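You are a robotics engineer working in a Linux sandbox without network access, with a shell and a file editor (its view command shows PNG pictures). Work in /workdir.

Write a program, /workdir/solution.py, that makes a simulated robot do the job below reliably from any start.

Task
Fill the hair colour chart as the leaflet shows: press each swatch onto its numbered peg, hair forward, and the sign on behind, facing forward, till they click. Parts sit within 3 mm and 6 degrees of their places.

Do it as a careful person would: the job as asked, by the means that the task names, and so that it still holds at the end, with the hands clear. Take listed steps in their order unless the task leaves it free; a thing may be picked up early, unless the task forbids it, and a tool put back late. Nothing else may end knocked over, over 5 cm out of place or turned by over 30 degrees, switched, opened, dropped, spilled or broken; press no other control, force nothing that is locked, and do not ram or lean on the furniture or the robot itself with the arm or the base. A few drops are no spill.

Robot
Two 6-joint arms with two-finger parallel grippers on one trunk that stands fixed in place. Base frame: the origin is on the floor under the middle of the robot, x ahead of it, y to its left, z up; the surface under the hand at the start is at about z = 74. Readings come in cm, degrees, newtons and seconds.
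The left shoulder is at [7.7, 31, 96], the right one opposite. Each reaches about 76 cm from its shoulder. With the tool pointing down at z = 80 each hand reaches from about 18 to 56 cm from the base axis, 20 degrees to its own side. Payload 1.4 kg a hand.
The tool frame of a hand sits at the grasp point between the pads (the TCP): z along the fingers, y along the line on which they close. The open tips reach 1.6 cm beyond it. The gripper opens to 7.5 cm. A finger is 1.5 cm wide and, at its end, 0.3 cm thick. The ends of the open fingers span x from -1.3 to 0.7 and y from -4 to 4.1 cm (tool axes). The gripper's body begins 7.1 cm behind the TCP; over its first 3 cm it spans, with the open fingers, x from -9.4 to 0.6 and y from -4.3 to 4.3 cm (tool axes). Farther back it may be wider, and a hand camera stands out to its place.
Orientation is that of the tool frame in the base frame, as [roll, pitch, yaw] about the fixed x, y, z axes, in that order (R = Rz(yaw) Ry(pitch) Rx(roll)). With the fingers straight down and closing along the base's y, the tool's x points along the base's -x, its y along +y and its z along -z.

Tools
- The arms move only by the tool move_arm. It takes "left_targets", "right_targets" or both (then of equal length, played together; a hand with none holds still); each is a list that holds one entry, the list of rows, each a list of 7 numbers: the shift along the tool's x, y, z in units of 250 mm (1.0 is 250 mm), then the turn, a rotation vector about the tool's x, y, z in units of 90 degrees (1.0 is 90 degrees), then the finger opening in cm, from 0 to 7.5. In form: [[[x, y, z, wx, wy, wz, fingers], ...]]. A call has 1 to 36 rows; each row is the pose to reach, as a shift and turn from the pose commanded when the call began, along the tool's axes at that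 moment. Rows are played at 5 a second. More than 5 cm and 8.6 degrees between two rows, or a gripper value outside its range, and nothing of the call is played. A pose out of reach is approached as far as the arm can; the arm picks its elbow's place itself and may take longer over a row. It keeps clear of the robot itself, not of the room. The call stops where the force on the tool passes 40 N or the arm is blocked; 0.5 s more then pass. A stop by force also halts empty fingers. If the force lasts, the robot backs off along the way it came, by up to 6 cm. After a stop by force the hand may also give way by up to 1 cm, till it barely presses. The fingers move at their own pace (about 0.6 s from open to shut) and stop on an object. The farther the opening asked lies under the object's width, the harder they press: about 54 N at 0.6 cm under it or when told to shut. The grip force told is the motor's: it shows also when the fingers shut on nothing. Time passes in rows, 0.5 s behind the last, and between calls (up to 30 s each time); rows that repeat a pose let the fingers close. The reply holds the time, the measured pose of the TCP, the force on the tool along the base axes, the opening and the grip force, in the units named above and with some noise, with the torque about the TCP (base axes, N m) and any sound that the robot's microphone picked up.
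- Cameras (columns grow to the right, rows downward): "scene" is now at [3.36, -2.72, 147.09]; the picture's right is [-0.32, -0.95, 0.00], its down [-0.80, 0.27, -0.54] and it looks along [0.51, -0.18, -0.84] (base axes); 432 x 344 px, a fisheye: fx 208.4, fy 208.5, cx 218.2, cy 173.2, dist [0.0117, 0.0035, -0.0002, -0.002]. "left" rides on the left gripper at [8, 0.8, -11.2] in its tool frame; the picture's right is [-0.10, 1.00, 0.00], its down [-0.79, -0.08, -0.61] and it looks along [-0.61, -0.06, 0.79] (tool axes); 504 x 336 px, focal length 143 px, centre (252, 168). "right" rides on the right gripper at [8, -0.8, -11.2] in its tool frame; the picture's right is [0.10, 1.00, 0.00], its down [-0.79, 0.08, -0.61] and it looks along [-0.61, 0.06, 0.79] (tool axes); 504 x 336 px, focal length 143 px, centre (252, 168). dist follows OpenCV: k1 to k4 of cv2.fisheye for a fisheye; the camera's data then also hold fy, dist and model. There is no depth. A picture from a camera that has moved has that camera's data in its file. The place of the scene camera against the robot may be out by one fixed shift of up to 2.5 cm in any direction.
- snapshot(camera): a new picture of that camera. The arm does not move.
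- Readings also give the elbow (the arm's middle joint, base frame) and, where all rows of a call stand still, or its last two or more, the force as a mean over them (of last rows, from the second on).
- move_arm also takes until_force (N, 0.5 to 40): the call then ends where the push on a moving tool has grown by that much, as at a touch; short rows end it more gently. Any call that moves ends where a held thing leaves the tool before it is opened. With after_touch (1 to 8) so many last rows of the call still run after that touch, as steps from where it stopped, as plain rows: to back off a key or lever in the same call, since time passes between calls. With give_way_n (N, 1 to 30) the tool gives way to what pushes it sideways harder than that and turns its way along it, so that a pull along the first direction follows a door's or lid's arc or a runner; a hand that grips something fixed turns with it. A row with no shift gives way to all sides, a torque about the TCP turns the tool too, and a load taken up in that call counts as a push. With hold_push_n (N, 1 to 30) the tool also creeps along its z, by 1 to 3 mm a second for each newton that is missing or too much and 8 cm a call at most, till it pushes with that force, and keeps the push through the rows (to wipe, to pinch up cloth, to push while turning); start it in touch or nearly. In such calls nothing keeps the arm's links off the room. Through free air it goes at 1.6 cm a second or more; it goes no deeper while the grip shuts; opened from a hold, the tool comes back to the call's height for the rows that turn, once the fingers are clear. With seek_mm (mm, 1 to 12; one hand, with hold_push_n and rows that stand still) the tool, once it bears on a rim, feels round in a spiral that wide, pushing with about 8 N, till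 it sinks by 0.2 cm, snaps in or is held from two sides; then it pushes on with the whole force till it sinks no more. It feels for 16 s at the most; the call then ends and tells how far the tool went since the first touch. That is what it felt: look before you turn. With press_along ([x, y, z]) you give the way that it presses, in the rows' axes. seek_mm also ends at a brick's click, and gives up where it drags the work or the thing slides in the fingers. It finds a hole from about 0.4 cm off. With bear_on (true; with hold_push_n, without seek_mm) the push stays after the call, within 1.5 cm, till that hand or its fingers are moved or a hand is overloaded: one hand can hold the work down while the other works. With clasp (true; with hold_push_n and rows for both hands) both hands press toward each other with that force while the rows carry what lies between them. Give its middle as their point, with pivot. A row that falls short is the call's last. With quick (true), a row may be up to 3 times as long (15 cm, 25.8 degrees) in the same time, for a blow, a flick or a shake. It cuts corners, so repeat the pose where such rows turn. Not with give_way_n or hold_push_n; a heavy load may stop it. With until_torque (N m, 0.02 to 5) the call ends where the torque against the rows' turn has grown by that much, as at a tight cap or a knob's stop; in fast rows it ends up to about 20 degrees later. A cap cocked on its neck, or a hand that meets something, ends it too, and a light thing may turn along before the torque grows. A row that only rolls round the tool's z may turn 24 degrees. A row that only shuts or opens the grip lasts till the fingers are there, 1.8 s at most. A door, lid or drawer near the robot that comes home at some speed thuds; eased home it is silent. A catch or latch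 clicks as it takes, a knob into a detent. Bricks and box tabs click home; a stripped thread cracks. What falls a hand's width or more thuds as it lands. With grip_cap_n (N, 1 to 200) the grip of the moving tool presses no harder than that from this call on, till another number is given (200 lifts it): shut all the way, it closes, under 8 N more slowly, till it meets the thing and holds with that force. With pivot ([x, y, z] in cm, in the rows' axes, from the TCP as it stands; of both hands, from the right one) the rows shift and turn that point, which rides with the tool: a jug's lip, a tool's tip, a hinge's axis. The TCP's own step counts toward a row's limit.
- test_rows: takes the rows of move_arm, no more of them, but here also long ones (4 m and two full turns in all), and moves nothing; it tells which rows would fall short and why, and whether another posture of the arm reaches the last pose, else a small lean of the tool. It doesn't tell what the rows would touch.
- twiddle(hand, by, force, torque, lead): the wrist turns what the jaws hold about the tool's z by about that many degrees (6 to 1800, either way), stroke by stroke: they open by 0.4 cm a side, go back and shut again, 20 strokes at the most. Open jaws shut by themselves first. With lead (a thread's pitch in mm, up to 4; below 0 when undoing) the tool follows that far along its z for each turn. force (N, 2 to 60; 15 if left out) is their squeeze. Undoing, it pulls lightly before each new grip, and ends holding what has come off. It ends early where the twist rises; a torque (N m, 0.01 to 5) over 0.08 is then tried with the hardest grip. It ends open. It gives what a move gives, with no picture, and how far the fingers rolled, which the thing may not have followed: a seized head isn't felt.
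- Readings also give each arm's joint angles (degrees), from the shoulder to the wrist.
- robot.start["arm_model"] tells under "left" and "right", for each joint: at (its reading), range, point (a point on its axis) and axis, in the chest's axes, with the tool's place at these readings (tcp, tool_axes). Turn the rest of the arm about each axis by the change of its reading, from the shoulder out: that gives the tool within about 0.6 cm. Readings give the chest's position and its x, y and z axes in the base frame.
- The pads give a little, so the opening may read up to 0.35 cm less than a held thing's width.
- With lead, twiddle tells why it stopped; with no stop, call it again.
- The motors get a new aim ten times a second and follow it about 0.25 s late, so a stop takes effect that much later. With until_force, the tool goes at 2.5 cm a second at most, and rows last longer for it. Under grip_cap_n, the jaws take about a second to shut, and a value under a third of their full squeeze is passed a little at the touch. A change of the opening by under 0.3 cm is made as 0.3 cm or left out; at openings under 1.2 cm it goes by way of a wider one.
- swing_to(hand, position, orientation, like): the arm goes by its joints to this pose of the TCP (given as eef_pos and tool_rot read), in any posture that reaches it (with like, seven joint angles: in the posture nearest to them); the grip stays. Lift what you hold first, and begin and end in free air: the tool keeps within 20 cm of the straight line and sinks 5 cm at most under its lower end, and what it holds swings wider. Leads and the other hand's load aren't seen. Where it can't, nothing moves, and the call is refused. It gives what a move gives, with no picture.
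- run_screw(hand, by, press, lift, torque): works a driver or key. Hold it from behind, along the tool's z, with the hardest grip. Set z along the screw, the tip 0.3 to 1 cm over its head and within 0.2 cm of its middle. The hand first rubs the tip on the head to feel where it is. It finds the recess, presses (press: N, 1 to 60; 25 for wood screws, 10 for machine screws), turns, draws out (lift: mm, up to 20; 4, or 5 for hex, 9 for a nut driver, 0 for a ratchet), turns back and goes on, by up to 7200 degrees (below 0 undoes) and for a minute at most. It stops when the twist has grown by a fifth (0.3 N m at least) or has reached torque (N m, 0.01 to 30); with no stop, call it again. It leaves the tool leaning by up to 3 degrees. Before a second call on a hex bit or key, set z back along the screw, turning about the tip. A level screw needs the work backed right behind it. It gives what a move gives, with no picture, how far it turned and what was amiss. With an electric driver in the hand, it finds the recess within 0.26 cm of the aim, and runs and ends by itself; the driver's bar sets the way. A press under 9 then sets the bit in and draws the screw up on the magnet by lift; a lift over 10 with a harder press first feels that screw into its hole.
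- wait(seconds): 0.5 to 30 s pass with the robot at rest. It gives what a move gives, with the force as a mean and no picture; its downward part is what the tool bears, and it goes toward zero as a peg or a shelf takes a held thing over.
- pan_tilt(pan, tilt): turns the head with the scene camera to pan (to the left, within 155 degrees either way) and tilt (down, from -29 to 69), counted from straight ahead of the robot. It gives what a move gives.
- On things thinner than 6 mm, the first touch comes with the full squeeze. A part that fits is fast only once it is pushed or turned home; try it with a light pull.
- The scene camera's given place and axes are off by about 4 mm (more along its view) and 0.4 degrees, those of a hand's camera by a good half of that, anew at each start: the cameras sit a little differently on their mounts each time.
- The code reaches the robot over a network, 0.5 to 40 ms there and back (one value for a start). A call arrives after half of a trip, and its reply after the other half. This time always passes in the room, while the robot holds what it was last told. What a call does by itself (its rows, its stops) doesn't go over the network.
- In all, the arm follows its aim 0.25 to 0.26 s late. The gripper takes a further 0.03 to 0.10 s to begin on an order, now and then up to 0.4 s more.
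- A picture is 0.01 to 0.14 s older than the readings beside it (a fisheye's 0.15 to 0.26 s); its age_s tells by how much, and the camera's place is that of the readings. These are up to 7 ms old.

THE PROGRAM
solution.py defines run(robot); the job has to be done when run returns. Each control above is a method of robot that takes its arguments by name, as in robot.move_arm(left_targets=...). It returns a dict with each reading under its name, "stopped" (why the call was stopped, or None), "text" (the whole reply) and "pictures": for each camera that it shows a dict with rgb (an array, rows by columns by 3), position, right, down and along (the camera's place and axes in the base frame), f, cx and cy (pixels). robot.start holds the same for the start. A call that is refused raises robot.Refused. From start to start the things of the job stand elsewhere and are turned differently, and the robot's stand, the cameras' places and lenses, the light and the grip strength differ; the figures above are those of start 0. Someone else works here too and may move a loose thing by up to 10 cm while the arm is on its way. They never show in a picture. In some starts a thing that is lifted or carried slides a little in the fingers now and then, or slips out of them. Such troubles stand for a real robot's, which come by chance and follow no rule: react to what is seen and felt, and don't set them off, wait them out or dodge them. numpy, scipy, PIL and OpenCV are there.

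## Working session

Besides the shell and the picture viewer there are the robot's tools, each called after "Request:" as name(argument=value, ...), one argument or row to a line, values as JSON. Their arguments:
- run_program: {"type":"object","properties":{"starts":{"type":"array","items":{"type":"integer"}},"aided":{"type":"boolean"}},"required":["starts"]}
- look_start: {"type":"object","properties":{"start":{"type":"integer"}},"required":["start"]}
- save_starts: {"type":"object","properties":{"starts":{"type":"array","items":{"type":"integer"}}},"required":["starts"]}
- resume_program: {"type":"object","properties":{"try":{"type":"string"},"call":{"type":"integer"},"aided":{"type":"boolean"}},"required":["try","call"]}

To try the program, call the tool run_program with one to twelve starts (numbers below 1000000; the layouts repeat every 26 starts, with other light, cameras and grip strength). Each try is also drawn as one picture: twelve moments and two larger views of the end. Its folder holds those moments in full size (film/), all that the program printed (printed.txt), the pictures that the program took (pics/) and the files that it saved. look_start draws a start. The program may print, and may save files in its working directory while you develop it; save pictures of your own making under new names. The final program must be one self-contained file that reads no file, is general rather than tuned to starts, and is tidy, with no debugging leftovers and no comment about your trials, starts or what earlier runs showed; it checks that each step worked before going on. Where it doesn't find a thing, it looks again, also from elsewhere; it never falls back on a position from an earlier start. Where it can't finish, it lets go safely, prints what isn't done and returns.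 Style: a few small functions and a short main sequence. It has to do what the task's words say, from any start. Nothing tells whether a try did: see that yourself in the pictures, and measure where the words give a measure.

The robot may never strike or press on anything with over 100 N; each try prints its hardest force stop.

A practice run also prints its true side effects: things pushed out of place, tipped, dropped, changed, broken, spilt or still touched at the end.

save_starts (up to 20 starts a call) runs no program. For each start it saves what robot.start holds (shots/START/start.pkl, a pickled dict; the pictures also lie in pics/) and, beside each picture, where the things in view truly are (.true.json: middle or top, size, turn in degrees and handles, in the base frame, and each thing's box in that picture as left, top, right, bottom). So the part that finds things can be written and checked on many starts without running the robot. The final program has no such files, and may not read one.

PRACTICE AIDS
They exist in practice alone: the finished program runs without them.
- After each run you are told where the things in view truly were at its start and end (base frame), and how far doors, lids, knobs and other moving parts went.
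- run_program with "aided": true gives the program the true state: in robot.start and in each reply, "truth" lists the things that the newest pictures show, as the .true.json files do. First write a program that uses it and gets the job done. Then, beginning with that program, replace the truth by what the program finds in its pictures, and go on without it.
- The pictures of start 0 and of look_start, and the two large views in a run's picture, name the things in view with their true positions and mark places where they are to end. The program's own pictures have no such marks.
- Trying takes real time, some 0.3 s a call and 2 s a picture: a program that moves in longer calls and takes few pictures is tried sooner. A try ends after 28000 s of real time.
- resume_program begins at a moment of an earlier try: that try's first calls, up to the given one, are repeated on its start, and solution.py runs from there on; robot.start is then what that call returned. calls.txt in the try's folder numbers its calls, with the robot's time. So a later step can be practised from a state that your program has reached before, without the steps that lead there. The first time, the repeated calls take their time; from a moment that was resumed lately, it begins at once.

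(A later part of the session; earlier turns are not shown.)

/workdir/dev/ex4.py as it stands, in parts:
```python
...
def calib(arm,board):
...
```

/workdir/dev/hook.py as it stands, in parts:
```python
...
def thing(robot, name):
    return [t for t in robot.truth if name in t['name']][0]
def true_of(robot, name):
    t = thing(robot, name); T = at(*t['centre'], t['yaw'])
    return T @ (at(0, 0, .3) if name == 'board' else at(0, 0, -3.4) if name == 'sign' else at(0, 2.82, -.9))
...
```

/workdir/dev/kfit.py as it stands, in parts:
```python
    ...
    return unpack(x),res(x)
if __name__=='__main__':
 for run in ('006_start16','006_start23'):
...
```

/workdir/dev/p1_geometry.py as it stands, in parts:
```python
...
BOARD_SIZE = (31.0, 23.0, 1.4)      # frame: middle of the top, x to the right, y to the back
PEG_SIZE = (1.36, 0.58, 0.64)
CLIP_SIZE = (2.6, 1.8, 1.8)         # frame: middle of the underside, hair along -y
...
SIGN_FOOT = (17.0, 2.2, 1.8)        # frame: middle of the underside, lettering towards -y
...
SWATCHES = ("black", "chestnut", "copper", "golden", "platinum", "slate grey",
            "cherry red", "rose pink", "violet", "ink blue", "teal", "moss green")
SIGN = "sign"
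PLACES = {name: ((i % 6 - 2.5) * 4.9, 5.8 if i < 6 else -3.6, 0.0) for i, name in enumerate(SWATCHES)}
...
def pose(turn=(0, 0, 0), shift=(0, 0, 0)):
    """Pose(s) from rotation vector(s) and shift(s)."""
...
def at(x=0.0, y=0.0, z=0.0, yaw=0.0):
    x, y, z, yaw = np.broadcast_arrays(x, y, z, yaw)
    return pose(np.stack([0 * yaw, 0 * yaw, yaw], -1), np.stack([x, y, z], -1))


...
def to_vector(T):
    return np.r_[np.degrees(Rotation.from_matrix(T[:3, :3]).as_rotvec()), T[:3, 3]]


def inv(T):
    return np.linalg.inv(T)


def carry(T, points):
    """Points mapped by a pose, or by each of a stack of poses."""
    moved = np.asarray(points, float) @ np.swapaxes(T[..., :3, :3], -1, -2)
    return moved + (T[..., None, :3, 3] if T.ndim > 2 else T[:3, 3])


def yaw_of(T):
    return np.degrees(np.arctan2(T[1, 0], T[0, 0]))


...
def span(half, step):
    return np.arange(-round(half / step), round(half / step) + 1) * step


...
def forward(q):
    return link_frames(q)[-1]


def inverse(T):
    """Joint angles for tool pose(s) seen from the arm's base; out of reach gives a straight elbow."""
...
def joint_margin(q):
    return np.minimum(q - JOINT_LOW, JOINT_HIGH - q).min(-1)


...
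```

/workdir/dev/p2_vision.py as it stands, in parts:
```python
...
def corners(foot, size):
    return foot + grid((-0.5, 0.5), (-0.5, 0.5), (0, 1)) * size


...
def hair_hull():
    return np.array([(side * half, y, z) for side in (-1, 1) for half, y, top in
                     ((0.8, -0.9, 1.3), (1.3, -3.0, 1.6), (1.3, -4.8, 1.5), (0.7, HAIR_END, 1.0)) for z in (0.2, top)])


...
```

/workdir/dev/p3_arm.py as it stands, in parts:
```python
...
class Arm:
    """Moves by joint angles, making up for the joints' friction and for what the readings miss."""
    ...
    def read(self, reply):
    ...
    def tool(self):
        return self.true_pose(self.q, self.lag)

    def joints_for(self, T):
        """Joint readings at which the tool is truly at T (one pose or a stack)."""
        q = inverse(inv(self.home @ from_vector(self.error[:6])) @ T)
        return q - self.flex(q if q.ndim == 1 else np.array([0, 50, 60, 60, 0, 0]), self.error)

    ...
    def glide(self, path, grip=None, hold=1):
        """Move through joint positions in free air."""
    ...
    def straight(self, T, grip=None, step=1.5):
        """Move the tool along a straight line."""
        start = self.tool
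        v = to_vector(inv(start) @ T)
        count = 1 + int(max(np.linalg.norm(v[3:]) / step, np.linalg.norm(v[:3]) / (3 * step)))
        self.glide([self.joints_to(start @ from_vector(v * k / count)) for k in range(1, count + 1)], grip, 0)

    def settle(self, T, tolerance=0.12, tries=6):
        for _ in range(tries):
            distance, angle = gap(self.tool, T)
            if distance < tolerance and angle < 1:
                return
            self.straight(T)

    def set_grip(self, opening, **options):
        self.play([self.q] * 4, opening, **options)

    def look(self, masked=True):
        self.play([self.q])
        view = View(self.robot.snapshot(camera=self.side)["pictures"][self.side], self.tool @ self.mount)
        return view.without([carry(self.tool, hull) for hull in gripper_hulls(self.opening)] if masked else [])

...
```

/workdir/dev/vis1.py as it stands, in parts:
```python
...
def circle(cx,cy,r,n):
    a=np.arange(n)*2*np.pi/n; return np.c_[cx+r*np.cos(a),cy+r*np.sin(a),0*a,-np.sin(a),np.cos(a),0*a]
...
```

```bash
cd /workdir/dev; cat p3_arm.py hook.py ex4.py
```

```text
# ---------------------------------------------------------------- one arm

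MOUNT_SPREAD = (0.15, 0.15, 0.15, 0.2, 0.2, 0.3)
# Calibration: base pose (6), joint zeros (6), sag of three joints per N m, play of the base joint.
ERROR_SPREAD = np.array([0.15, 0.15, 0.05, 2.5, 2.5, 0.4, 1, 0.7, 0.7, 3, 3, 3, 0.06, 0.06, 0.15, 0.1])
ERROR_MEAN = np.array([0] * 12 + [0.07, 0.05, 0.05, 0.22])


def camera_pose(picture):
    axes = np.array([picture["right"], picture["down"], picture["along"]], float).T
    return pose(np.degrees(Rotation.from_matrix(axes).as_rotvec()), picture["position"])


class Arm:
    """Moves by joint angles, making up for the joints' friction and for what the readings miss."""

    def __init__(self, robot, side):
        self.robot, self.side = robot, side
        self.home = at(6, 30 * SIDES[side], 96)
        self.error = ERROR_MEAN.astype(float)
        self.friction = np.array([0.23, 0.8, 0.58, 0.44, 0.46, 0.4])
        self.q, self.lag, self.clicks = None, 0.0, 0
        self.read(robot.start)
        self.aim, self.grip = self.q, self.opening
        self.mount = inv(self.home @ forward(self.q)) @ camera_pose(robot.start["pictures"][side])

    def read(self, reply):
        a, sign = np.array(reply[self.side + "_joint angles"]), SIDES[self.side]
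        q = np.array([-sign * a[0], a[1], a[3], a[4], -sign * (a[5] - 90), -sign * a[6]])
        miss = reply[self.side + "_eef_pos"] - (self.home @ forward(q))[:3, 3]
        q = q + np.linalg.pinv(jacobian(q), 0.05) @ miss
        if self.q is not None:
            self.lag = np.clip(self.lag - (q[0] - self.q[0]) / max(self.error[15], 0.05), -1, 1)
        self.q, self.opening, self.reply = q, reply[self.side + "_width"], reply
        self.force = np.array(reply[self.side + "_force"])

    def flex(self, q, error):
        """True joint angles less the read ones, without the base joint's play."""
        return error[6:12] + np.r_[0, error[12:15] * weight_torques(q)[1:4], 0, 0]

    def true_pose(self, q, lag=0.0, error=None):
        error = self.error if error is None else error
        angles = q + self.flex(q, error) + np.eye(6)[0] * lag * error[15]
        return self.home @ from_vector(error[:6]) @ forward(angles)

    @property
    def tool(self):
        return self.true_pose(self.q, self.lag)

    def joints_for(self, T):
        """Joint readings at which the tool is truly at T (one pose or a stack)."""
        q = inverse(inv(self.home @ from_vector(self.error[:6])) @ T)
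        return q - self.flex(q if q.ndim == 1 else np.array([0, 50, 60, 60, 0, 0]), self.error)

    def play(self, aims, grip=None, **options):
        """Send joint aims to the motors, as rows no longer than the robot takes."""
        self.grip = self.grip if grip is None else float(np.clip(grip, 0, 7.5))
        path = [self.aim]
        for aim in aims:
            distance, angle = gap(forward(path[-1]), forward(aim))
            count = 1 + int(max(distance / 3.5, angle / 6, np.abs(aim - path[-1]).max() / 6))
            path += list(np.linspace(path[-1], aim, count + 1)[1:])
        for first in range(1, len(path), 36):
            chunk = path[first:first + 36]
            steps = [to_vector(inv(forward(self.aim)) @ forward(aim)) for aim in chunk]
            rows = [[*map(float, v[3:] / 25), *map(float, v[:3] / 90), self.grip] for v in steps]
            reply = self.robot.move_arm(**{self.side + "_targets": [rows]}, **options)
            self.read(reply)
            self.clicks += "click" in reply["text"].lower()
            self.aim = self.q if reply["stopped"] else chunk[-1]
            if reply["stopped"]:
                return False
        return True

    def drag(self, step):
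        """How far the aim must lead the joints to move them by this step."""
        friction = self.friction * (1 + 0.06 * np.eye(6)[1] * (weight_torques(self.q)[1] - 10))
        return friction * np.clip(step / 0.08, -1, 1)

    def glide(self, path, grip=None, hold=1):
        """Move through joint positions in free air."""
        if joint_margin(path[-1]) < -2.5:
            raise Setback(f"the {self.side} arm cannot reach that far")
        before = [self.q] + list(path[:-1])
        aims = [q + self.drag(q - previous) for q, previous in zip(path, before)]
        if not self.play(aims + aims[-1:] * hold, grip):
            raise Setback(f"the {self.side} arm was stopped: {self.reply['stopped']}")

    def joints_to(self, T):
        """Like joints_for, but taking up the base joint's play from where it is now."""
        q = self.joints_for(T)
        step = q[0] - (self.q[0] + self.lag * self.error[15])
        q[0] = self.q[0] if abs(step) < 0.05 else q[0] + np.sign(step) * self.error[15]
        return q

    def straight(self, T, grip=None, step=1.5):
        """Move the tool along a straight line."""
        start = self.tool
        v = to_vector(inv(start) @ T)
        count = 1 + int(max(np.linalg.norm(v[3:]) / step, np.linalg.norm(v[:3]) / (3 * step)))
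        self.glide([self.joints_to(start @ from_vector(v * k / count)) for k in range(1, count + 1)], grip, 0)

    def settle(self, T, tolerance=0.12, tries=6):
        for _ in range(tries):
            distance, angle = gap(self.tool, T)
            if distance < tolerance and angle < 1:
                return
            self.straight(T)

    def set_grip(self, opening, **options):
        self.play([self.q] * 4, opening, **options)

    def look(self, masked=True):
        self.play([self.q])
        view = View(self.robot.snapshot(camera=self.side)["pictures"][self.side], self.tool @ self.mount)
        return view.without([carry(self.tool, hull) for hull in gripper_hulls(self.opening)] if masked else [])

    def find_fingers(self):
        """Correct the camera's mount by where it sees the fingers."""
        fit = self.look(masked=False).fit(self.tool, finger_edges(self.opening), MOUNT_SPREAD, reaches=(6, 4, 3, 2, 1.5))
        if fit.share > 0.75:
            self.mount = inv(fit.pose) @ self.tool @ self.mount
        return fit.share > 0.75

    def calibrate(self, sightings):
        """Fit the arm's errors to (joints, play, true tool pose) triples; returns each one's misfit."""
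        def misfits(error):
            return np.array([to_vector(inv(self.true_pose(q, lag, error)) @ T) for q, lag, T in sightings])

        def residuals(error):
            return np.r_[(misfits(error) / (0.15, 0.15, 0.15, 0.07, 0.07, 0.07)).ravel(), (error - ERROR_MEAN) / ERROR_SPREAD]

        self.error = least_squares(residuals, self.error, loss="soft_l1", f_scale=1.5, max_nfev=20).x
        return np.linalg.norm(misfits(self.error)[:, 3:], axis=1)


# ---- dev only
import pickle, time, traceback
np.set_printoptions(precision=2, suppress=True, linewidth=190)
LOG = []
class Logged:
    def __init__(s, robot): s.robot = robot; s.start = robot.start; s.Refused = robot.Refused; s.truth = robot.start.get('truth'); s.n = 0
    def __getattr__(s, name):
        def call(**kw):
            r = getattr(s.robot, name)(**kw); s.n += 1
            if r.get('truth'): s.truth = list({**{t['name']: t for t in s.truth or []}, **{t['name']: t for t in r['truth']}}.values())
            LOG.append((name, kw, {k: v for k, v in r.items() if k != 'pictures'}))
            return r
        return call
def thing(robot, name):
    return [t for t in robot.truth if name in t['name']][0]
def true_of(robot, name):
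    t = thing(robot, name); T = at(*t['centre'], t['yaw'])
    return T @ (at(0, 0, .3) if name == 'board' else at(0, 0, -3.4) if name == 'sign' else at(0, 2.82, -.9))
_run = run
def run(robot):
    try: _run(Logged(robot))
    finally: pickle.dump(LOG, open('log.pkl', 'wb'))
DOWN=pose((0,180,0))
def grasp_pose(flip,tilt):
    R=at(yaw=90*flip)@pose((0,-tilt,0))@DOWN
    low=carry(R,[(.6,0,1.6),(-.55,0,1.6)])[:,2].min(); mid=carry(R,(-.1,0,1.0))
    return at(-mid[0],-mid[1],.35-low)@R
def calib(arm,board):
    rng=np.random.default_rng(1); sg=SIDES[arm.side]; N=3000
    T=at(rng.uniform(28,54,N),sg*rng.uniform(-8,30,N),rng.uniform(82,88,N),rng.uniform(-130,130,N))@pose(np.c_[rng.uniform(-10,10,N),-rng.uniform(-10,30,N),np.zeros(N)])@DOWN
    q=arm.joints_for(T); c=carry(inv(T@arm.mount),board[None,:3,3])[:,0]
    ok=(joint_margin(q)>2)&(c[:,2]>13)&(np.abs(c[:,0]/c[:,2])<.9)&(c[:,1]/c[:,2]>-.7)&(c[:,1]/c[:,2]<-.05)&(c[:,2]<28)
    q=q[ok]; pick=[0]
    while len(pick)<8: pick.append(np.argmax(np.min([np.linalg.norm((q-q[k])*[1,1,.7,1,1.5,.7],axis=1) for k in pick],0)))
    todo=list(q[pick]); S=[]; print(ok.sum(),arm.find_fingers())
    while todo:
        arm.glide([todo.pop(np.argmin([np.abs(a-arm.q).max() for a in todo]))]); v=arm.look(); E=board_edges(v.eye(board))
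        C=v.camera@pose(grid(span(8,1),span(8,1),span(4.5,3)))@inv(v.camera)@board
        f=v.fit(board,E,(5,5,5,4,4,3),C[np.argmax(v.edge_scores(C,E[::3],2))],(8,6,4,3,2)); f=v.fit(f.pose,board_edges(v.eye(f.pose)),(5,5,5,4,4,3))
        if f.share>.7 and f.count>200: S.append((arm.q,arm.lag,board@inv(f.pose)@arm.tool)); m=arm.calibrate(S)
    print(m,arm.error)
def see_board(arm,v,board,hulls=()):
    return v.without(hulls).fit(board,board_edges(v.eye(board)),(.4,.4,2,.5,.5,.25),reaches=(5,3,2,1.5))
def top_edges(pol=-1): return box_edges((0,0,0),CLIP_SIZE,None,pol,.25,.2,(2,1))
def run(robot):
    A=Arm(robot,'right'); Lf=Arm(robot,'left'); board=true_of(robot,'board'); A.glide([A.joints_for(at(35,-25,90)@DOWN)]); calib(A,board)
    name='moss green'; S=true_of(robot,name); G=grasp_pose(1,10)
    A.glide([A.joints_for(at(z=9)@S@G)],4.4); A.straight(at(z=3.5)@S@G)
    for k in range(2):
        v=A.look(); f=v.fit(S,top_edges(),(.3,.3,10,.6,.6,.12),reaches=(5,3,2,1.5)); print('clip',f.share,f.count,to_vector(inv(true_of(robot,name))@f.pose)); S=f.pose
        A.settle(at(z=[1.8,0][k])@S@G)
    print('at grasp',to_vector(inv(S@G)@A.tool)); A.look(); A.set_grip(0); print(A.opening,A.reply['right_grasp_force'],thing(robot,name)); H=inv(A.tool)@S
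    A.look(); A.straight(at(z=6)@A.tool); v=A.look()
    print('held truth',to_vector(inv(A.tool@H)@true_of(robot,name)),thing(robot,name))
    raw=A.look(False); f=raw.fit(A.tool@H,top_edges(),(1,.5,1,.3,.15,.12)); print('held',f.share,to_vector(inv(A.tool@H)@f.pose)); H=inv(A.tool)@f.pose
    print('held truth',to_vector(inv(A.tool@H)@true_of(robot,name)))
    P=board@at(*PLACES[name]); A.glide([A.joints_for(at(z=4)@P@inv(H))])
    for off in [(.3,0),(0,.3),(-.2,0),(0,-.2),(.1,.1),(0,0),(0,0)]:
        A.settle(at(z=1.3)@P@at(*off)@inv(H))
        for k in range(5):
            v=A.look(); f=see_board(A,v,board,part_hulls(name,A.tool@H)); board=f.pose; P=board@at(*PLACES[name]); e=to_vector(inv(P@at(*off))@A.tool@H)
            if np.hypot(*e[3:5])<.06: break
            A.straight(at(z=1.3)@P@at(*off)@inv(H))
        print('OFF',off,k,round(f.share,2),f.count,'seen',e,'truth',to_vector(inv(true_of(robot,'board')@at(*PLACES[name]))@true_of(robot,name)))
        for z in(.9,.5,.1,-.4):
            A.straight(at(z=z)@P@at(*off)@inv(H)); print('  ',z,to_vector(inv(P)@A.tool@H),to_vector(inv(true_of(robot,'board')@at(*PLACES[name]))@true_of(robot,name))[2:],thing(robot,name)['tilt'],A.force,A.clicks)
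        v=A.look()
        if to_vector(inv(P)@A.tool@H)[5]<.45: break
    print('PRESS',robot.n)
    for z in(-1,-2,-3,-4,-5,-6,-7):
        A.play([A.joints_for(at(z=z)@P@inv(H))]); print('  ',z,to_vector(inv(P)@A.tool@H),to_vector(inv(true_of(robot,'board')@at(*PLACES[name]))@true_of(robot,name))[2:],thing(robot,name)['tilt'],A.force,A.clicks,A.reply['stopped'])
        if A.clicks or A.reply['stopped']: print([k for k in A.reply if 'left' not in k and 'right' not in k],A.reply['text'][-200:]); break
    A.look(); A.set_grip(3.6); A.straight(at(z=4)@A.tool); A.look(); print(thing(robot,name),thing(robot,'board'))
```

```bash
cd /workdir
cat dev/mont.py dev/plot.py; ls shots/2 shots/2/pics; cat shots/2/pics/*scene.true.json | head -c 2500; cat shots/2/pics/*scene.json; ls runs/006_start16/pics | head; ls runs/005_start2/pics
```

```text
#!/usr/bin/env python3
"""mont.py cols scale [crop l,t,r,b|-] [flip 0/1] files... -> /tmp/a.png"""
import sys
from PIL import Image, ImageDraw
cols,sc,crop,flip=int(sys.argv[1]),float(sys.argv[2]),sys.argv[3],int(sys.argv[4]); ims=[]
for f in sys.argv[5:]:
    im=Image.open(f).convert('RGB')
    if crop!='-': im=im.crop(tuple(map(int,crop.split(','))))
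    if flip: im=im.rotate(180)
    im=im.resize((int(im.width*sc),int(im.height*sc)),Image.LANCZOS)
    ImageDraw.Draw(im).text((3,3),f.split('/')[-1][:-4],fill=(255,255,0)); ims.append(im)
w,h=max(i.width for i in ims),max(i.height for i in ims)
W=Image.new('RGB',(w*cols,h*-(-len(ims)//cols)))
for i,im in enumerate(ims): W.paste(im,(i%cols*w,i//cols*h))
W.save('/tmp/a.png')
import numpy as np, cv2
COL=[(200,0,0),(0,0,220),(0,150,0),(0,140,220),(160,0,160),(0,0,0)]
class Fig:
    def __init__(s,r,c,w=260,h=220): s.r,s.c,s.w,s.h=r,c,w,h; s.d={}
    def plot(s,i,j,x,y,line=False): s.d.setdefault((i,j),[]).append((np.asarray(x,float),np.asarray(y,float),line))
    def save(s,f='/tmp/a.png'):
        im=np.full((s.r*s.h,s.c*s.w,3),255,np.uint8)
        for (i,j),L in s.d.items():
            X=np.concatenate([l[0] for l in L]);Y=np.concatenate([l[1] for l in L]); x0,x1,y0,y1=X.min(),X.max()+1e-9,Y.min(),Y.max()+1e-9
            P=lambda x,y:(int(j*s.w+10+(x-x0)/(x1-x0)*(s.w-20)),int(i*s.h+s.h-20-(y-y0)/(y1-y0)*(s.h-30)))
            cv2.rectangle(im,P(x0,y0),P(x1,y1),(180,)*3)
            if x0<0<x1: cv2.line(im,P(0,y0),P(0,y1),(200,)*3)
            if y0<0<y1: cv2.line(im,P(x0,0),P(x1,0),(200,)*3)
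            for k,(x,y,ln) in enumerate(L):
                for a,b in zip(x,y): cv2.circle(im,P(a,b),2,COL[k%6],-1)
                if ln: cv2.polylines(im,[np.array([P(a,b) for a,b in zip(x,y)])],False,COL[k%6])
            cv2.putText(im,f'x {x0:.3g}..{x1:.3g} y {y0:.3g}..{y1:.3g}',(j*s.w+8,i*s.h+s.h-5),0,.38,(0,0,0))
        cv2.imwrite(f,im)
shots/2:
pics
start.pkl

shots/2/pics:
000_left.json
000_left.png
000_left.true.json
000_right.json
000_right.png
000_right.true.json
000_scene.json
000_scene.png
000_scene.true.json
{"time_s": 0.0, "things": [{"name": "colour chart board", "centre": [50.9, -0.9, 75.1], "size": [31.0, 23.0, 2.2], "yaw": -90.0, "tilt": 0, "foot_top_z": [74.0, 76.2], "box": [177, 101, 259, 148]}, {"name": "rose pink hair swatch", "centre": [39.4, 21.1, 74.9], "size": [2.8, 7.4, 1.8], "yaw": -21.0, "tilt": 0, "foot_top_z": [74.0, 75.8], "box": [151, 141, 169, 155]}, {"name": "copper hair swatch", "centre": [44.8, 28.4, 74.9], "size": [2.8, 7.4, 1.8], "yaw": -92.0, "tilt": 0, "foot_top_z": [74.0, 75.8], "box": [141, 127, 150, 145]}, {"name": "teal hair swatch", "centre": [41.6, 36.6, 74.9], "size": [2.8, 7.4, 1.8], "yaw": -91.0, "tilt": 0, "foot_top_z": [74.0, 75.8], "box": [122, 135, 131, 153]}, {"name": "platinum hair swatch", "centre": [52.6, 20.5, 74.9], "size": [2.8, 7.4, 1.8], "yaw": 82.0, "tilt": 0, "foot_top_z": [74.0, 75.8], "box": [160, 114, 171, 129]}, {"name": "cherry red hair swatch", "centre": [58.9, 26.4, 74.9], "size": [2.8, 7.4, 1.8], "yaw": 92.0, "tilt": 0, "foot_top_z": [74.0, 75.8], "box": [150, 103, 159, 118]}, {"name": "black hair swatch", "centre": [59.3, 37.2, 74.9], "size": [2.8, 7.4, 1.8], "yaw": -68.0, "tilt": 0, "foot_top_z": [74.0, 75.8], "box": [127, 102, 137, 118]}, {"name": "moss green hair swatch", "centre": [39.1, -21.0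, 74.9], "size": [2.8, 7.4, 1.8], "yaw": -101.0, "tilt": 0, "foot_top_z": [74.0, 75.8], "box": [265, 138, 275, 157]}, {"name": "golden hair swatch", "centre": [41.2, -27.1, 74.9], "size": [2.8, 7.4, 1.8], "yaw": -99.0, "tilt": 0, "foot_top_z": [74.0, 75.8], "box": [279, 134, 287, 152]}, {"name": "violet hair swatch", "centre": [47.1, -38.9, 74.9], "size": [2.8, 7.4, 1.8], "yaw": -64.0, "tilt": 0, "foot_top_z": [74.0, 75.8], "box": [300, 123, 313, 141]}, {"name": "chestnut hair swatch", "centre": [59.9, -20.0, 74.9], "size": [2.8, 7.4, 1.8], "yaw": -83.0, "tilt": 0, "foot_top_z": [74.0, 75.8], "box": [256, 98, 265, 113]}, {"name": "ink blue hair swatch", "centre": [63.0, -28.3, 74.9], "size": [2.8, 7.4, 1.8], "yaw": -107.0, "tilt": 0, "foot_top_z": [74.0, 75.8], "box": [273, 93, 283, 109]}, {"name": "slate grey hair swatch", "centre": [52.2, -28.2, 74.9], "size": [2.8, 7.4, 1.8], "yaw": -70.0, "tilt": 0, "foot_top_z": [74.0, 75.8], "box": [275, 112, 287, 129]}, {"name": "hair colour sign", "centre": [79.1, -22.3, 77.4], "size": [17.0, 2.2, 6.8], "yaw": -76.0, "tilt": 0, "foot_top_z": [74.0, 80.8], "box": [243, 64, 281, 83]}]}{"position": [1.95, -0.04, 145.57], "right": [-0.0064, -1.0, 0.0], "down": [-0.932, 0.0059, -0.3624], "along": [0.3624, -0.0023, -0.932], "f": 208.4, "cx": 218.2, "cy": 173.2, "fy": 208.5, "dist": [0.0117, 0.0035, -0.0002, -0.002], "model": "fisheye", "age_s": 0.232}000_left.json
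000_left.png
000_right.json
000_right.png
000_scene.json
000_scene.png
004_scene.json
004_scene.png
006_left.json
006_left.png
000_left.json
000_left.png
000_right.json
000_right.png
000_scene.json
000_scene.png
003_left.json
003_left.png
006_left.json
006_left.png
008_left.json
008_left.png
010_left.json
010_left.png
012_left.json
012_left.png
015_left.json
015_left.png
019_right.json
019_right.png
021_right.json
021_right.png
023_right.json
023_right.png
025_right.json
025_right.png
028_right.json
028_right.png
030_right.json
030_right.png
033_right.json
033_right.png
035_right.json
035_right.png
037_right.json
037_right.png
040_right.json
040_right.png
042_right.json
042_right.png
044_scene.json
044_scene.png
```

View /workdir/start0/pics/000_scene.png

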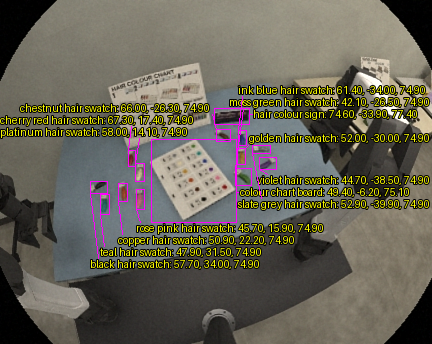

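```bash
cd /workdir/dev; cat > lay.py <<'E'
import json,glob,numpy as np,cv2,sys
exec(open('p1_geometry.py').read())
def things(s):
    d={}
    for f in glob.glob(f'/workdir/shots/{s}/pics/*.true.json'):
        for t in json.load(open(f))['things']: d[t['name']]=t
    return d
def layout(s):
    L={}
    for n,t in things(s).items():
        T=at(*t['centre'],t['yaw'])
        if 'board' in n: L['board']=T@at(0,0,.3)
        elif 'sign' in n: L[SIGN]=T@at(0,0,-3.4); L['sign_t']=t
        elif 'swatch' in n: L[n.replace(' hair swatch','')]=T@at(0,2.82,-.9)
        else: L[n]=t
    return L
if __name__=='__main__':
    k=3.0; ims=[]
    for s in range(26):
        L=layout(s); im=np.full((int(70*k),int(110*k),3),255,np.uint8)
        P=lambda p:np.round(np.c_[(55-p[:,1])*k,(92-p[:,0])*k]).astype(np.int32)
        def poly(T,p,c,fill=True):
            h=cv2.convexHull(P(carry(T,p))); (cv2.fillConvexPoly(im,h,c) if fill else cv2.polylines(im,[h],True,c))
        for sg in(1,-1):
            for r in(50,62): cv2.circle(im,tuple(map(int,P(np.array([[6,30*sg]]))[0])),int(r*k),(200,220,200))
        poly(L['board'],corners((0,0,0),BOARD_SIZE),(0,0,0),False)
        for n in SWATCHES:
            poly(L['board']@at(*PLACES[n]),corners((0,0,0),PEG_SIZE),(0,0,0))
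            if n in L: poly(L[n],hair_hull(),(120,180,250)); poly(L[n],corners((0,0,0),CLIP_SIZE),(0,0,200))
        poly(L['board']@at(*PLACES[SIGN]),corners((0,0,0),SIGN_FOOT),(200,0,200),False)
        if SIGN in L: poly(L[SIGN],corners((0,0,0),SIGN_FOOT),(200,0,200))
        cv2.putText(im,f'{s} n={len(L)}',(3,12),0,.45,(0,0,0)); ims.append(im)
    ims+=[ims[0]*0]*4
    cv2.imwrite('/tmp/a.png',np.vstack([np.hstack(ims[i:i+5]) for i in range(0,30,5)]))
E
python3 lay.py
```

```text
Traceback (most recent call last):
  File "/workdir/dev/lay.py", line 26, in <module>
    poly(L['board'],corners((0,0,0),BOARD_SIZE),(0,0,0),False)
                    ^^^^^^^
NameError: name 'corners' is not defined
```

View /tmp/a.png

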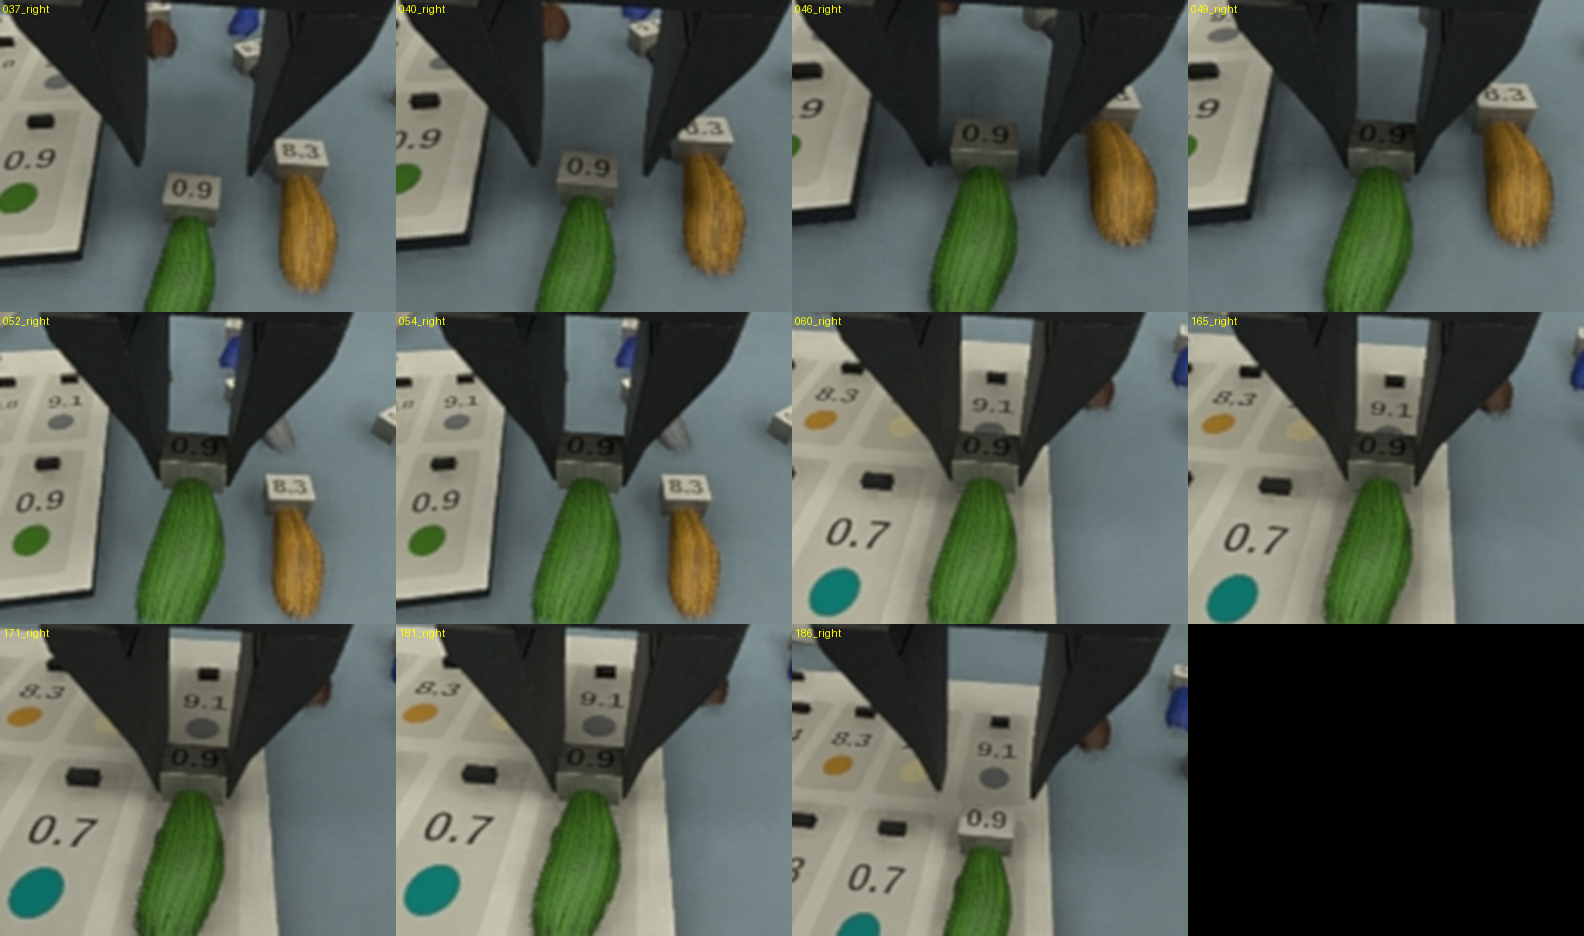

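```bash
cd /workdir/dev; sed -i "s|^exec(open('p1_geometry.py').read())|exec(open('/workdir/dev/p1_geometry.py').read()+open('/workdir/dev/p2_vision.py').read())|" lay.py; python3 lay.py
```

```text
(no output)
```

View /tmp/a.png

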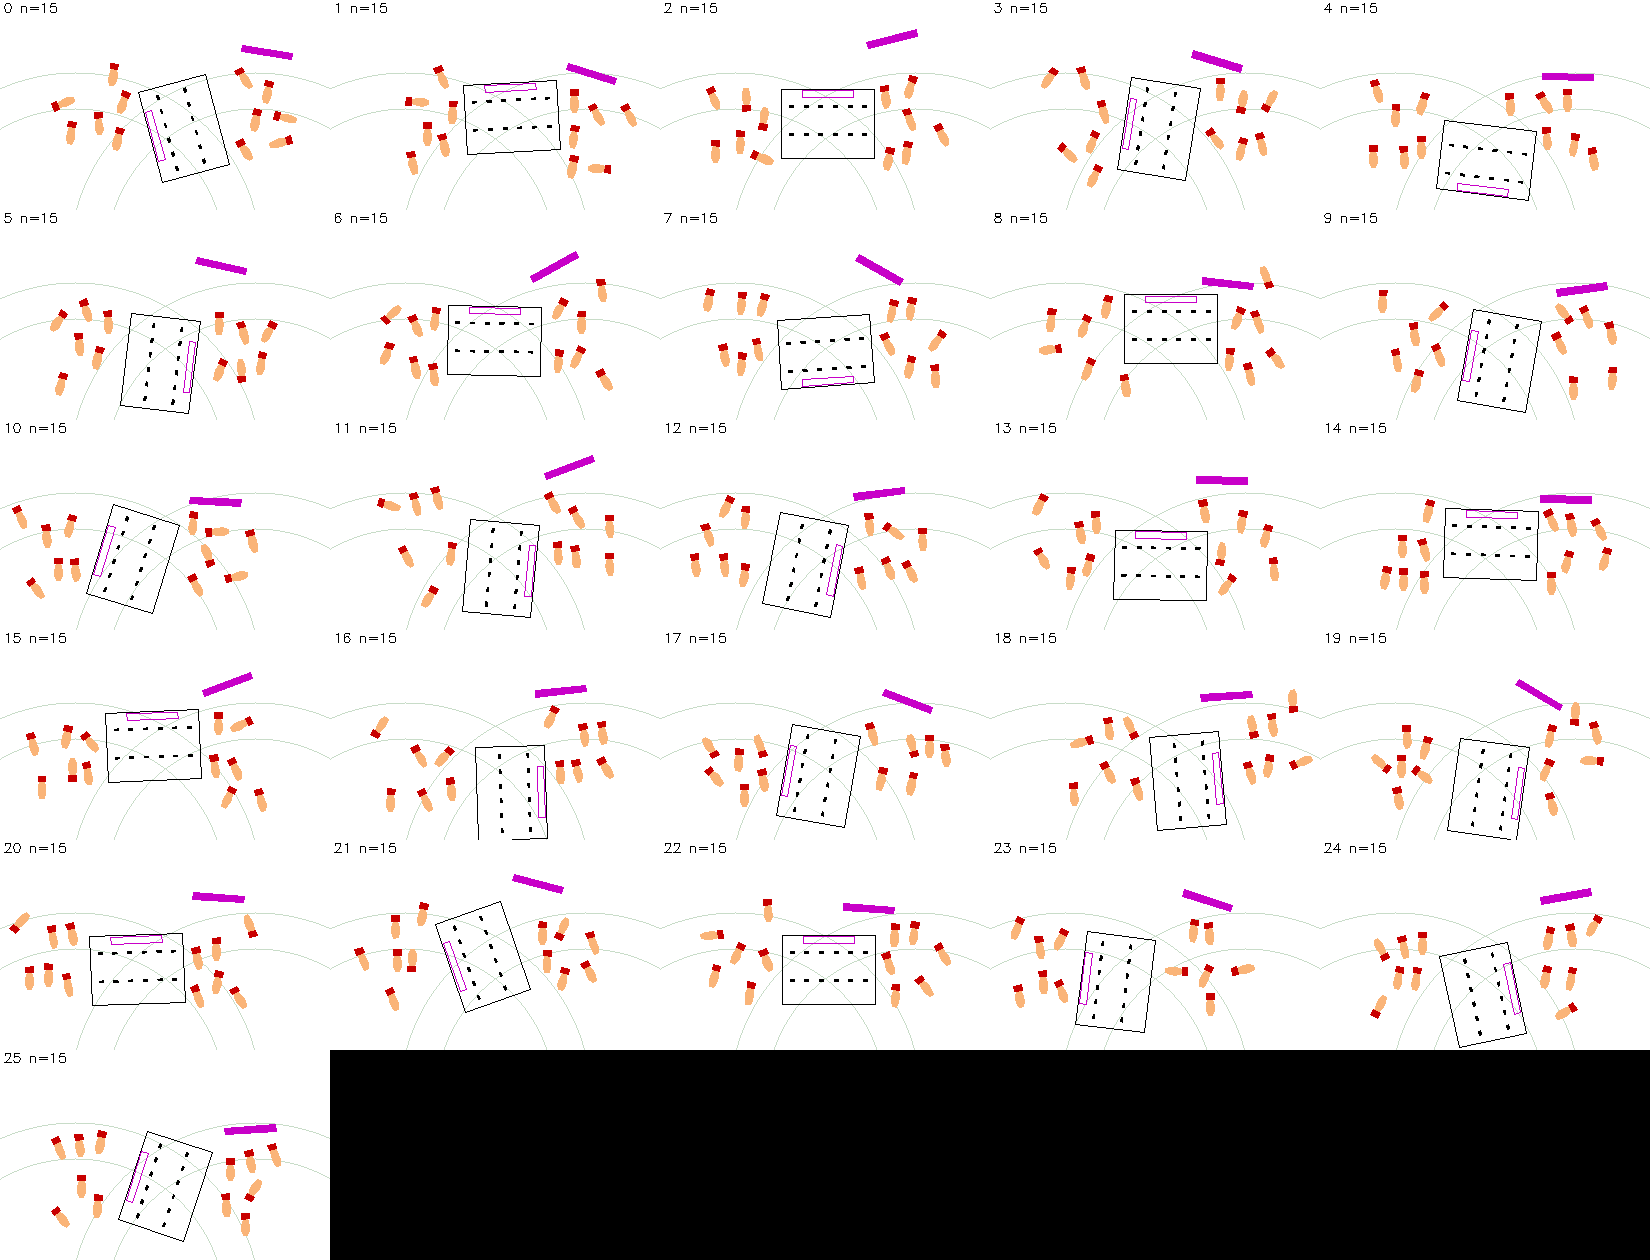

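```bash
cd /workdir/dev; cat > reach.py <<'E'
from lay import *
DOWN=pose((0,180,0))
def grasp_pose(flip,tilt,lean=0,skew=0):
    R=at(yaw=90*flip+skew)@pose((lean,0,0))@pose((0,-tilt,0))@DOWN
    low=carry(R,[(.6,0,1.6),(-.55,0,1.6)])[:,2].min(); mid=carry(R,(-.1,0,1.0))
    return at(-mid[0],-mid[1],.35-low)@R
H=[inv(at(6,30*s,96)) for s in(1,-1)]
G=np.array([grasp_pose(f,t) for f in(1,-1) for t in range(-30,41,5)])
GS=np.array([at(x,0,5.3)@at(yaw=90+90*f)@pose((0,-t,0))@DOWN for x in(-7,-5,-2.5,0,2.5,5,7) for f in(1,-1) for t in range(-45,46,15)])
GS0=np.array([at(x,0,5.3)@at(yaw=90+90*f)@pose((0,-t,0))@DOWN for x in(-2.5,0,2.5) for f in(1,-1) for t in range(-30,31,15)])
def ok(P,G): return np.array([np.minimum(joint_margin(inverse(h@P@G)),joint_margin(inverse(h@at(z=2)@P@G)))>2 for h in H])
if __name__=='__main__':
  for s in range(26):
    L=layout(s); B=L['board']; out=[]
    def need(test):
        for d in range(0,14):
            if test(at(-d)@B): return d
    sw=need(lambda B:all(ok(B@at(*PLACES[n]),G).any() for n in SWATCHES))
    sg=need(lambda B:ok(B@at(*PLACES[SIGN]),GS).any()); sg0=need(lambda B:ok(B@at(*PLACES[SIGN]),GS0).any())
    B=at(-sw)@B; direct=sum((ok(B@at(*PLACES[n]),G)&ok(L[n],G)).any() for n in SWATCHES)
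    hard=[]
    for n in SWATCHES:
        if not ok(L[n],G).any():
            c=sorted((abs(l)+abs(k),l,k) for l in range(-40,41,5) for k in range(-40,41,5) if ok(L[n],np.array([grasp_pose(f,t,l,k) for f in(1,-1) for t in (-30,-15,0,15,30,40)])).any())
            hard.append((n,c[0][1:] if c else None))
    t=L['sign_t']; S=L[SIGN]; r=[np.hypot(*(p[:2]-(6,-30))) for p in carry(S,[(-8,0,0),(0,0,0),(8,0,0)])]
    print(s,'board',B[:2,3].round(0)+(sw,0),round(yaw_of(B)),'pull sw',sw,'sign',sg,sg0,'direct',direct,'hard',hard,'sign r',np.round(r),round(yaw_of(S)))
E
python3 reach.py
```

```text
0 board [49. -6.] 15 pull sw 6 sign 0 0 direct 5 hard [] sign r [70. 69. 68.] -99
1 board [53. -6.] -87 pull sw 0 sign 5 6 direct 9 hard [('cherry red', (-5, 0))] sign r [64. 62. 60.] -107
2 board [51. -1.] -90 pull sw 0 sign 2 3 direct 10 hard [] sign r [73. 74. 75.] -76
3 board [49. -1.] -9 pull sw 5 sign 0 0 direct 6 hard [] sign r [70. 66. 63.] -107
4 board [39.  0.] 83 pull sw 0 sign 0 0 direct 0 hard [] sign r [62. 61. 61.] -91
5 board [41.  2.] 173 pull sw 0 sign 0 0 direct 8 hard [] sign r [72. 68. 66.] -103
6 board [49.  0.] -91 pull sw 0 sign 0 1 direct 11 hard [] sign r [66. 68. 71.] -61
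7 board [45.  0.] 94 pull sw 0 sign 0 0 direct 0 hard [] sign r [62. 67. 73.] 60
8 board [52. -5.] -90 pull sw 0 sign 3 4 direct 10 hard [] sign r [64. 62. 61.] -96
9 board [42. -5.] -10 pull sw 0 sign 0 0 direct 7 hard [] sign r [59. 60. 62.] -82
10 board [46. 11.] -17 pull sw 4 sign 0 0 direct 10 hard [] sign r [63. 60. 59.] -93
11 board [43. -2.] 175 pull sw 0 sign 0 0 direct 5 hard [('black', (-5, 0))] sign r [69. 71. 73.] -69
12 board [44.  7.] 169 pull sw 1 sign 0 0 direct 6 hard [] sign r [64. 63. 63.] -83
13 board [44. -2.] -91 pull sw 0 sign 0 0 direct 11 hard [] sign r [68. 66. 66.] -91
14 board [51. -2.] -92 pull sw 0 sign 1 2 direct 11 hard [] sign r [61. 60. 60.] -91
15 board [54.  4.] -88 pull sw 0 sign 3 5 direct 10 hard [] sign r [67. 69. 71.] -70
16 board [38. -5.] -178 pull sw 0 sign 0 0 direct 6 hard [] sign r [67. 66. 67.] -84
17 board [43.  2.] -10 pull sw 1 sign 0 0 direct 9 hard [] sign r [66. 62. 60.] -111
18 board [ 42. -11.] -175 pull sw 0 sign 0 0 direct 9 hard [] sign r [65. 64. 65.] -86
19 board [39. -1.] 172 pull sw 0 sign 0 0 direct 7 hard [] sign r [71. 66. 61.] -121
20 board [49.  9.] -88 pull sw 0 sign 0 0 direct 9 hard [('black', (-5, 0))] sign r [70. 68. 66.] -94
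21 board [53.  4.] 19 pull sw 4 sign 0 0 direct 3 hard [] sign r [77. 73. 70.] -105
22 board [49. -1.] -90 pull sw 0 sign 0 1 direct 10 hard [('black', (-5, 0)), ('platinum', (-10, 0))] sign r [68. 65. 63.] -94
23 board [45. 13.] -7 pull sw 1 sign 0 0 direct 7 hard [] sign r [71. 67. 64.] -108
24 board [41.  1.] -168 pull sw 0 sign 0 0 direct 6 hard [] sign r [67. 67. 69.] -80
25 board [47.  0.] -18 pull sw 1 sign 0 0 direct 8 hard [] sign r [60. 60. 60.] -86
```

```bash
cd /workdir/dev; sed -i 's/self.clicks += "click" in reply\["text"\].lower()/self.clicks += any(word in str(reply.get("heard")) for word in ("snap", "click"))/' p3_arm.py
sed -n '1,/^def top_edges/p' ex4.py > exc.py
cat > ex5.py <<'E'
def run(robot):
    A=Arm(robot,'right'); board=true_of(robot,'board'); A.glide([A.joints_for(at(35,-25,90)@DOWN)]); calib(A,board)
    # pull
    P=board@at(*PLACES['ink blue']); G=at(z=-.2)@grasp_pose(1,10)
    A.glide([A.joints_for(at(z=5)@P@G)],3.0); A.settle(at(z=1.5)@P@G); A.settle(P@G); A.look(); A.set_grip(0); print('peg',A.opening,A.force)
    T=A.tool
    for d in(1,2,4,7):
        A.straight(at(-d)@T); A.look(); print(d,to_vector(A.tool@inv(T)),A.force,thing(robot,'board'))
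    A.set_grip(3); A.straight(at(z=8)@A.tool); A.look(); print(thing(robot,'board'))
    # swing_to resync
    def absolute(q):
        T=A.home@forward(q); r=robot.swing_to(hand='right',position=[float(x) for x in T[:3,3]],orientation=[float(x) for x in Rotation.from_matrix(T[:3,:3]).as_euler('xyz',degrees=True)]); A.read(r); A.aim=q; print('swing',r['t'],A.q-q,r['text'][-150:])
    print(A.reply['t']); absolute(A.q); 
    for k in(1,-1,1): T=at(z=2*k)@A.tool; A.straight(T); print(to_vector(inv(T)@A.tool))
    # sign
    S=true_of(robot,'sign'); best=None
    for t in range(20,71,5):
        for x in sorted(span(6.5,1.3),key=abs):
            for f in(1,-1):
                h=2.6; op=.6*np.cos(np.radians(t))+h*np.sin(np.radians(t))+1.2
                R=pose((t,0,0))@at(yaw=90+90*f)@DOWN; n=np.array([0,np.cos(np.radians(t)),np.sin(np.radians(t))])
                tip=np.array([x,-.3,6.8-h])-.5*n; G=pose(shift=tip+n*op/2)@R@at(z=-1.6)
                if best is None and joint_margin(A.joints_for(S@G))>1: best=(t,x,f,op,G,n)
    t,x,f,op,G,n=best; print(best[:4],A.joints_for(S@G)); n=S[:3,:3]@n
    A.glide([A.joints_for(at(z=6)@S@G@at(z=-12))],op); A.look(); A.straight(S@G@at(z=-5)); A.look(); A.settle(S@G); A.look(); print(thing(robot,'sign'),to_vector(inv(S@G)@A.tool))
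    for o in np.linspace(op-.8,0,5):
        A.straight(pose(shift=n*max(op-o-1.4,0)/2*.6)@S@G@at(z=-.2),o); A.look(); print(o,A.opening,A.force,thing(robot,'sign'))
    A.set_grip(0); A.straight(at(z=4)@A.tool@at(z=-5)); A.look(); print(A.opening,thing(robot,'sign'))
    A.glide([A.joints_for(at(48,-28,86,-90)@at(yaw=90+90*f)@DOWN)]); A.look(); print(A.opening,thing(robot,'sign'),to_vector(inv(A.tool)@at(*thing(robot,'sign')['centre'])))
    robot.snapshot(camera='scene')
E
cat > mk.sh <<'E'
#!/bin/bash
cd /workdir/dev; cat "$@" > ../solution.py
E
chmod +x mk.sh; ./mk.sh p1_geometry.py p2_vision.py p3_arm.py exc.py ex5.py hook.py
```

```text
(no output)
```

Request:
run_program(
  starts=[2],
  aided=true,
)

```text
start 2: the program ran to its end; ended at 89 s after 89 calls; force stops 0; side effects: none; picture: runs/010_start2/film.png
truly, at the start (base frame, cm): colour chart board middle [50.9, -0.9, 75.1], turned -90.0 degrees; rose pink hair swatch middle [39.4, 21.1, 74.9], turned -21.0 degrees; copper hair swatch middle [44.8, 28.4, 74.9], turned -92.0 degrees; teal hair swatch middle [41.6, 36.6, 74.9], turned -91.0 degrees; platinum hair swatch middle [52.6, 20.5, 74.9], turned 82.0 degrees; cherry red hair swatch middle [58.9, 26.4, 74.9], turned 92.0 degrees; black hair swatch middle [59.3, 37.2, 74.9], turned -68.0 degrees; moss green hair swatch middle [39.1, -21.0, 74.9], turned -101.0 degrees; golden hair swatch middle [41.2, -27.1, 74.9], turned -99.0 degrees; violet hair swatch middle [47.1, -38.9, 74.9], turned -64.0 degrees; chestnut hair swatch middle [59.9, -20.0, 74.9], turned -83.0 degrees; ink blue hair swatch middle [63.0, -28.3, 74.9], turned -107.0 degrees; slate grey hair swatch middle [52.2, -28.2, 74.9], turned -70.0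 degrees; hair colour sign middle [79.1, -22.3, 77.4], turned -76.0 degrees
truly, at the end (base frame, cm): colour chart board middle [49.5, -0.9, 75.1], turned -91.0 degrees; rose pink hair swatch middle [39.4, 21.1, 74.9], turned -21.0 degrees; copper hair swatch middle [44.8, 28.4, 74.9], turned -92.0 degrees; teal hair swatch middle [41.6, 36.6, 74.9], turned -91.0 degrees; platinum hair swatch middle [52.6, 20.5, 74.9], turned 82.0 degrees; cherry red hair swatch middle [58.9, 26.4, 74.9], turned 92.0 degrees; black hair swatch middle [59.3, 37.2, 74.9], turned -68.0 degrees; moss green hair swatch middle [39.1, -21.0, 74.9], turned -101.0 degrees; golden hair swatch middle [41.2, -27.1, 74.9], turned -99.0 degrees; violet hair swatch middle [47.1, -38.9, 74.9], turned -64.0 degrees; chestnut hair swatch middle [59.9, -20.0, 74.9], turned -83.0 degrees; ink blue hair swatch middle [63.0, -28.3, 74.9], turned -107.0 degrees; slate grey hair swatch middle [52.2, -28.2, 74.9], turned -70.0 degrees; hair colour sign middle [84.8, -21.2, 74.8], turned -69.0 degrees
e': 'colour chart board', 'centre': [50.9, -0.9, 75.1], 'size': [31.0, 23.0, 2.2], 'yaw': -90.0, 'tilt': 0, 'foot_top_z': [74.0, 76.2]}
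4 [ 1.06 -7.24 -0.95  9.92  2.22 -5.28] [-0.6 -0.8  0.3] {'name': 'colour chart board', 'centre': [50.9, -0.9, 75.1], 'size': [31.0, 23.0, 2.2], 'yaw': -90.0, 'tilt': 0, 'foot_top_z': [74.0, 76.2]}
7 [  1.38 -10.82  -2.25  13.74   3.61  -7.33] [-2.  -0.3  0.1] {'name': 'colour chart board', 'centre': [49.5, -0.9, 75.1], 'size': [31.0, 23.0, 2.2], 'yaw': -91.0, 'tilt': 0, 'foot_top_z': [74.0, 76.2]}
{'name': 'colour chart board', 'centre': [49.5, -0.9, 75.1], 'size': [31.0, 23.0, 2.2], 'yaw': -91.0, 'tilt': 0, 'foot_top_z': [74.0, 76.2]}
56.4
swing 57.1 [-0.05 -0.01  0.    0.01 -0.02  0.  ] [22.0, -19.3, 115.99]
chest position: [0.01, 0.01, 96.01]
chest axes: [[1.0, 0.0, 0.0], [0.0, 1.0, 0.0], [0.0, 0.0, 1.0]]
head pan, tilt: [-0.3, 68.8]
[ 0.19  0.28 -0.06  0.11 -0.04  0.04]
[ 0.22  0.32 -0.07  0.06 -0.02  0.23]
[ 0.25  0.35 -0.17  0.09 -0.    0.24]
(55, np.float64(0.0), 1, np.float64(3.673941176962007)) [  7.43  83.92  30.6   11.33  -7.48 -92.12]
{'name': 'hair colour sign', 'centre': [79.1, -22.3, 77.4], 'size': [17.0, 2.2, 6.8], 'yaw': -76.0, 'tilt': 0, 'foot_top_z': [74.0, 80.8]} [-0.1   0.01  0.15  0.02  0.39  0.16]
2.873941176962007 2.88 [-1.4 -1.2  0.9] {'name': 'hair colour sign', 'centre': [79.1, -22.3, 77.4], 'size': [17.0, 2.2, 6.8], 'yaw': -76.0, 'tilt': 0, 'foot_top_z': [74.0, 80.8]}
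2.1554558827215056 2.19 [-1.5 -0.4  0.9] {'name': 'hair colour sign', 'centre': [79.1, -22.2, 77.4], 'size': [17.0, 2.2, 6.8], 'yaw': -76.0, 'tilt': 0, 'foot_top_z': [74.0, 80.8]}
1.4369705884810036 1.47 [ 5.5 -0.4 -0.7] {'name': 'hair colour sign', 'centre': [80.2, -22.1, 77.6], 'size': [17.0, 2.2, 6.8], 'yaw': -76.0, 'tilt': 11, 'foot_top_z': [74.0, 81.1]}
0.7184852942405016 0.75 [2.8 0.2 0.3] {'name': 'hair colour sign', 'centre': [84.8, -21.2, 74.8], 'size': [17.0, 2.2, 6.8], 'yaw': -69.0, 'tilt': 100, 'foot_top_z': [73.2, 76.5]}
0.0 0.0 [ 4.3  1.5 -1.3] {'name': 'hair colour sign', 'centre': [84.8, -21.2, 74.8], 'size': [17.0, 2.2, 6.8], 'yaw': -69.0, 'tilt': 100, 'foot_top_z': [73.2, 76.5]}
0.0 {'name': 'hair colour sign', 'centre': [84.8, -21.2, 74.8], 'size': [17.0, 2.2, 6.8], 'yaw': -69.0, 'tilt': 100, 'foot_top_z': [73.2, 76.5]}
0.0 {'name': 'hair colour sign', 'centre': [84.8, -21.2, 74.8], 'size': [17.0, 2.2, 6.8], 'yaw': -69.0, 'tilt': 100, 'foot_top_z': [73.2, 76.5]} [ 127.2  -127.36    0.18   -6.93  -36.74   11.23]
```

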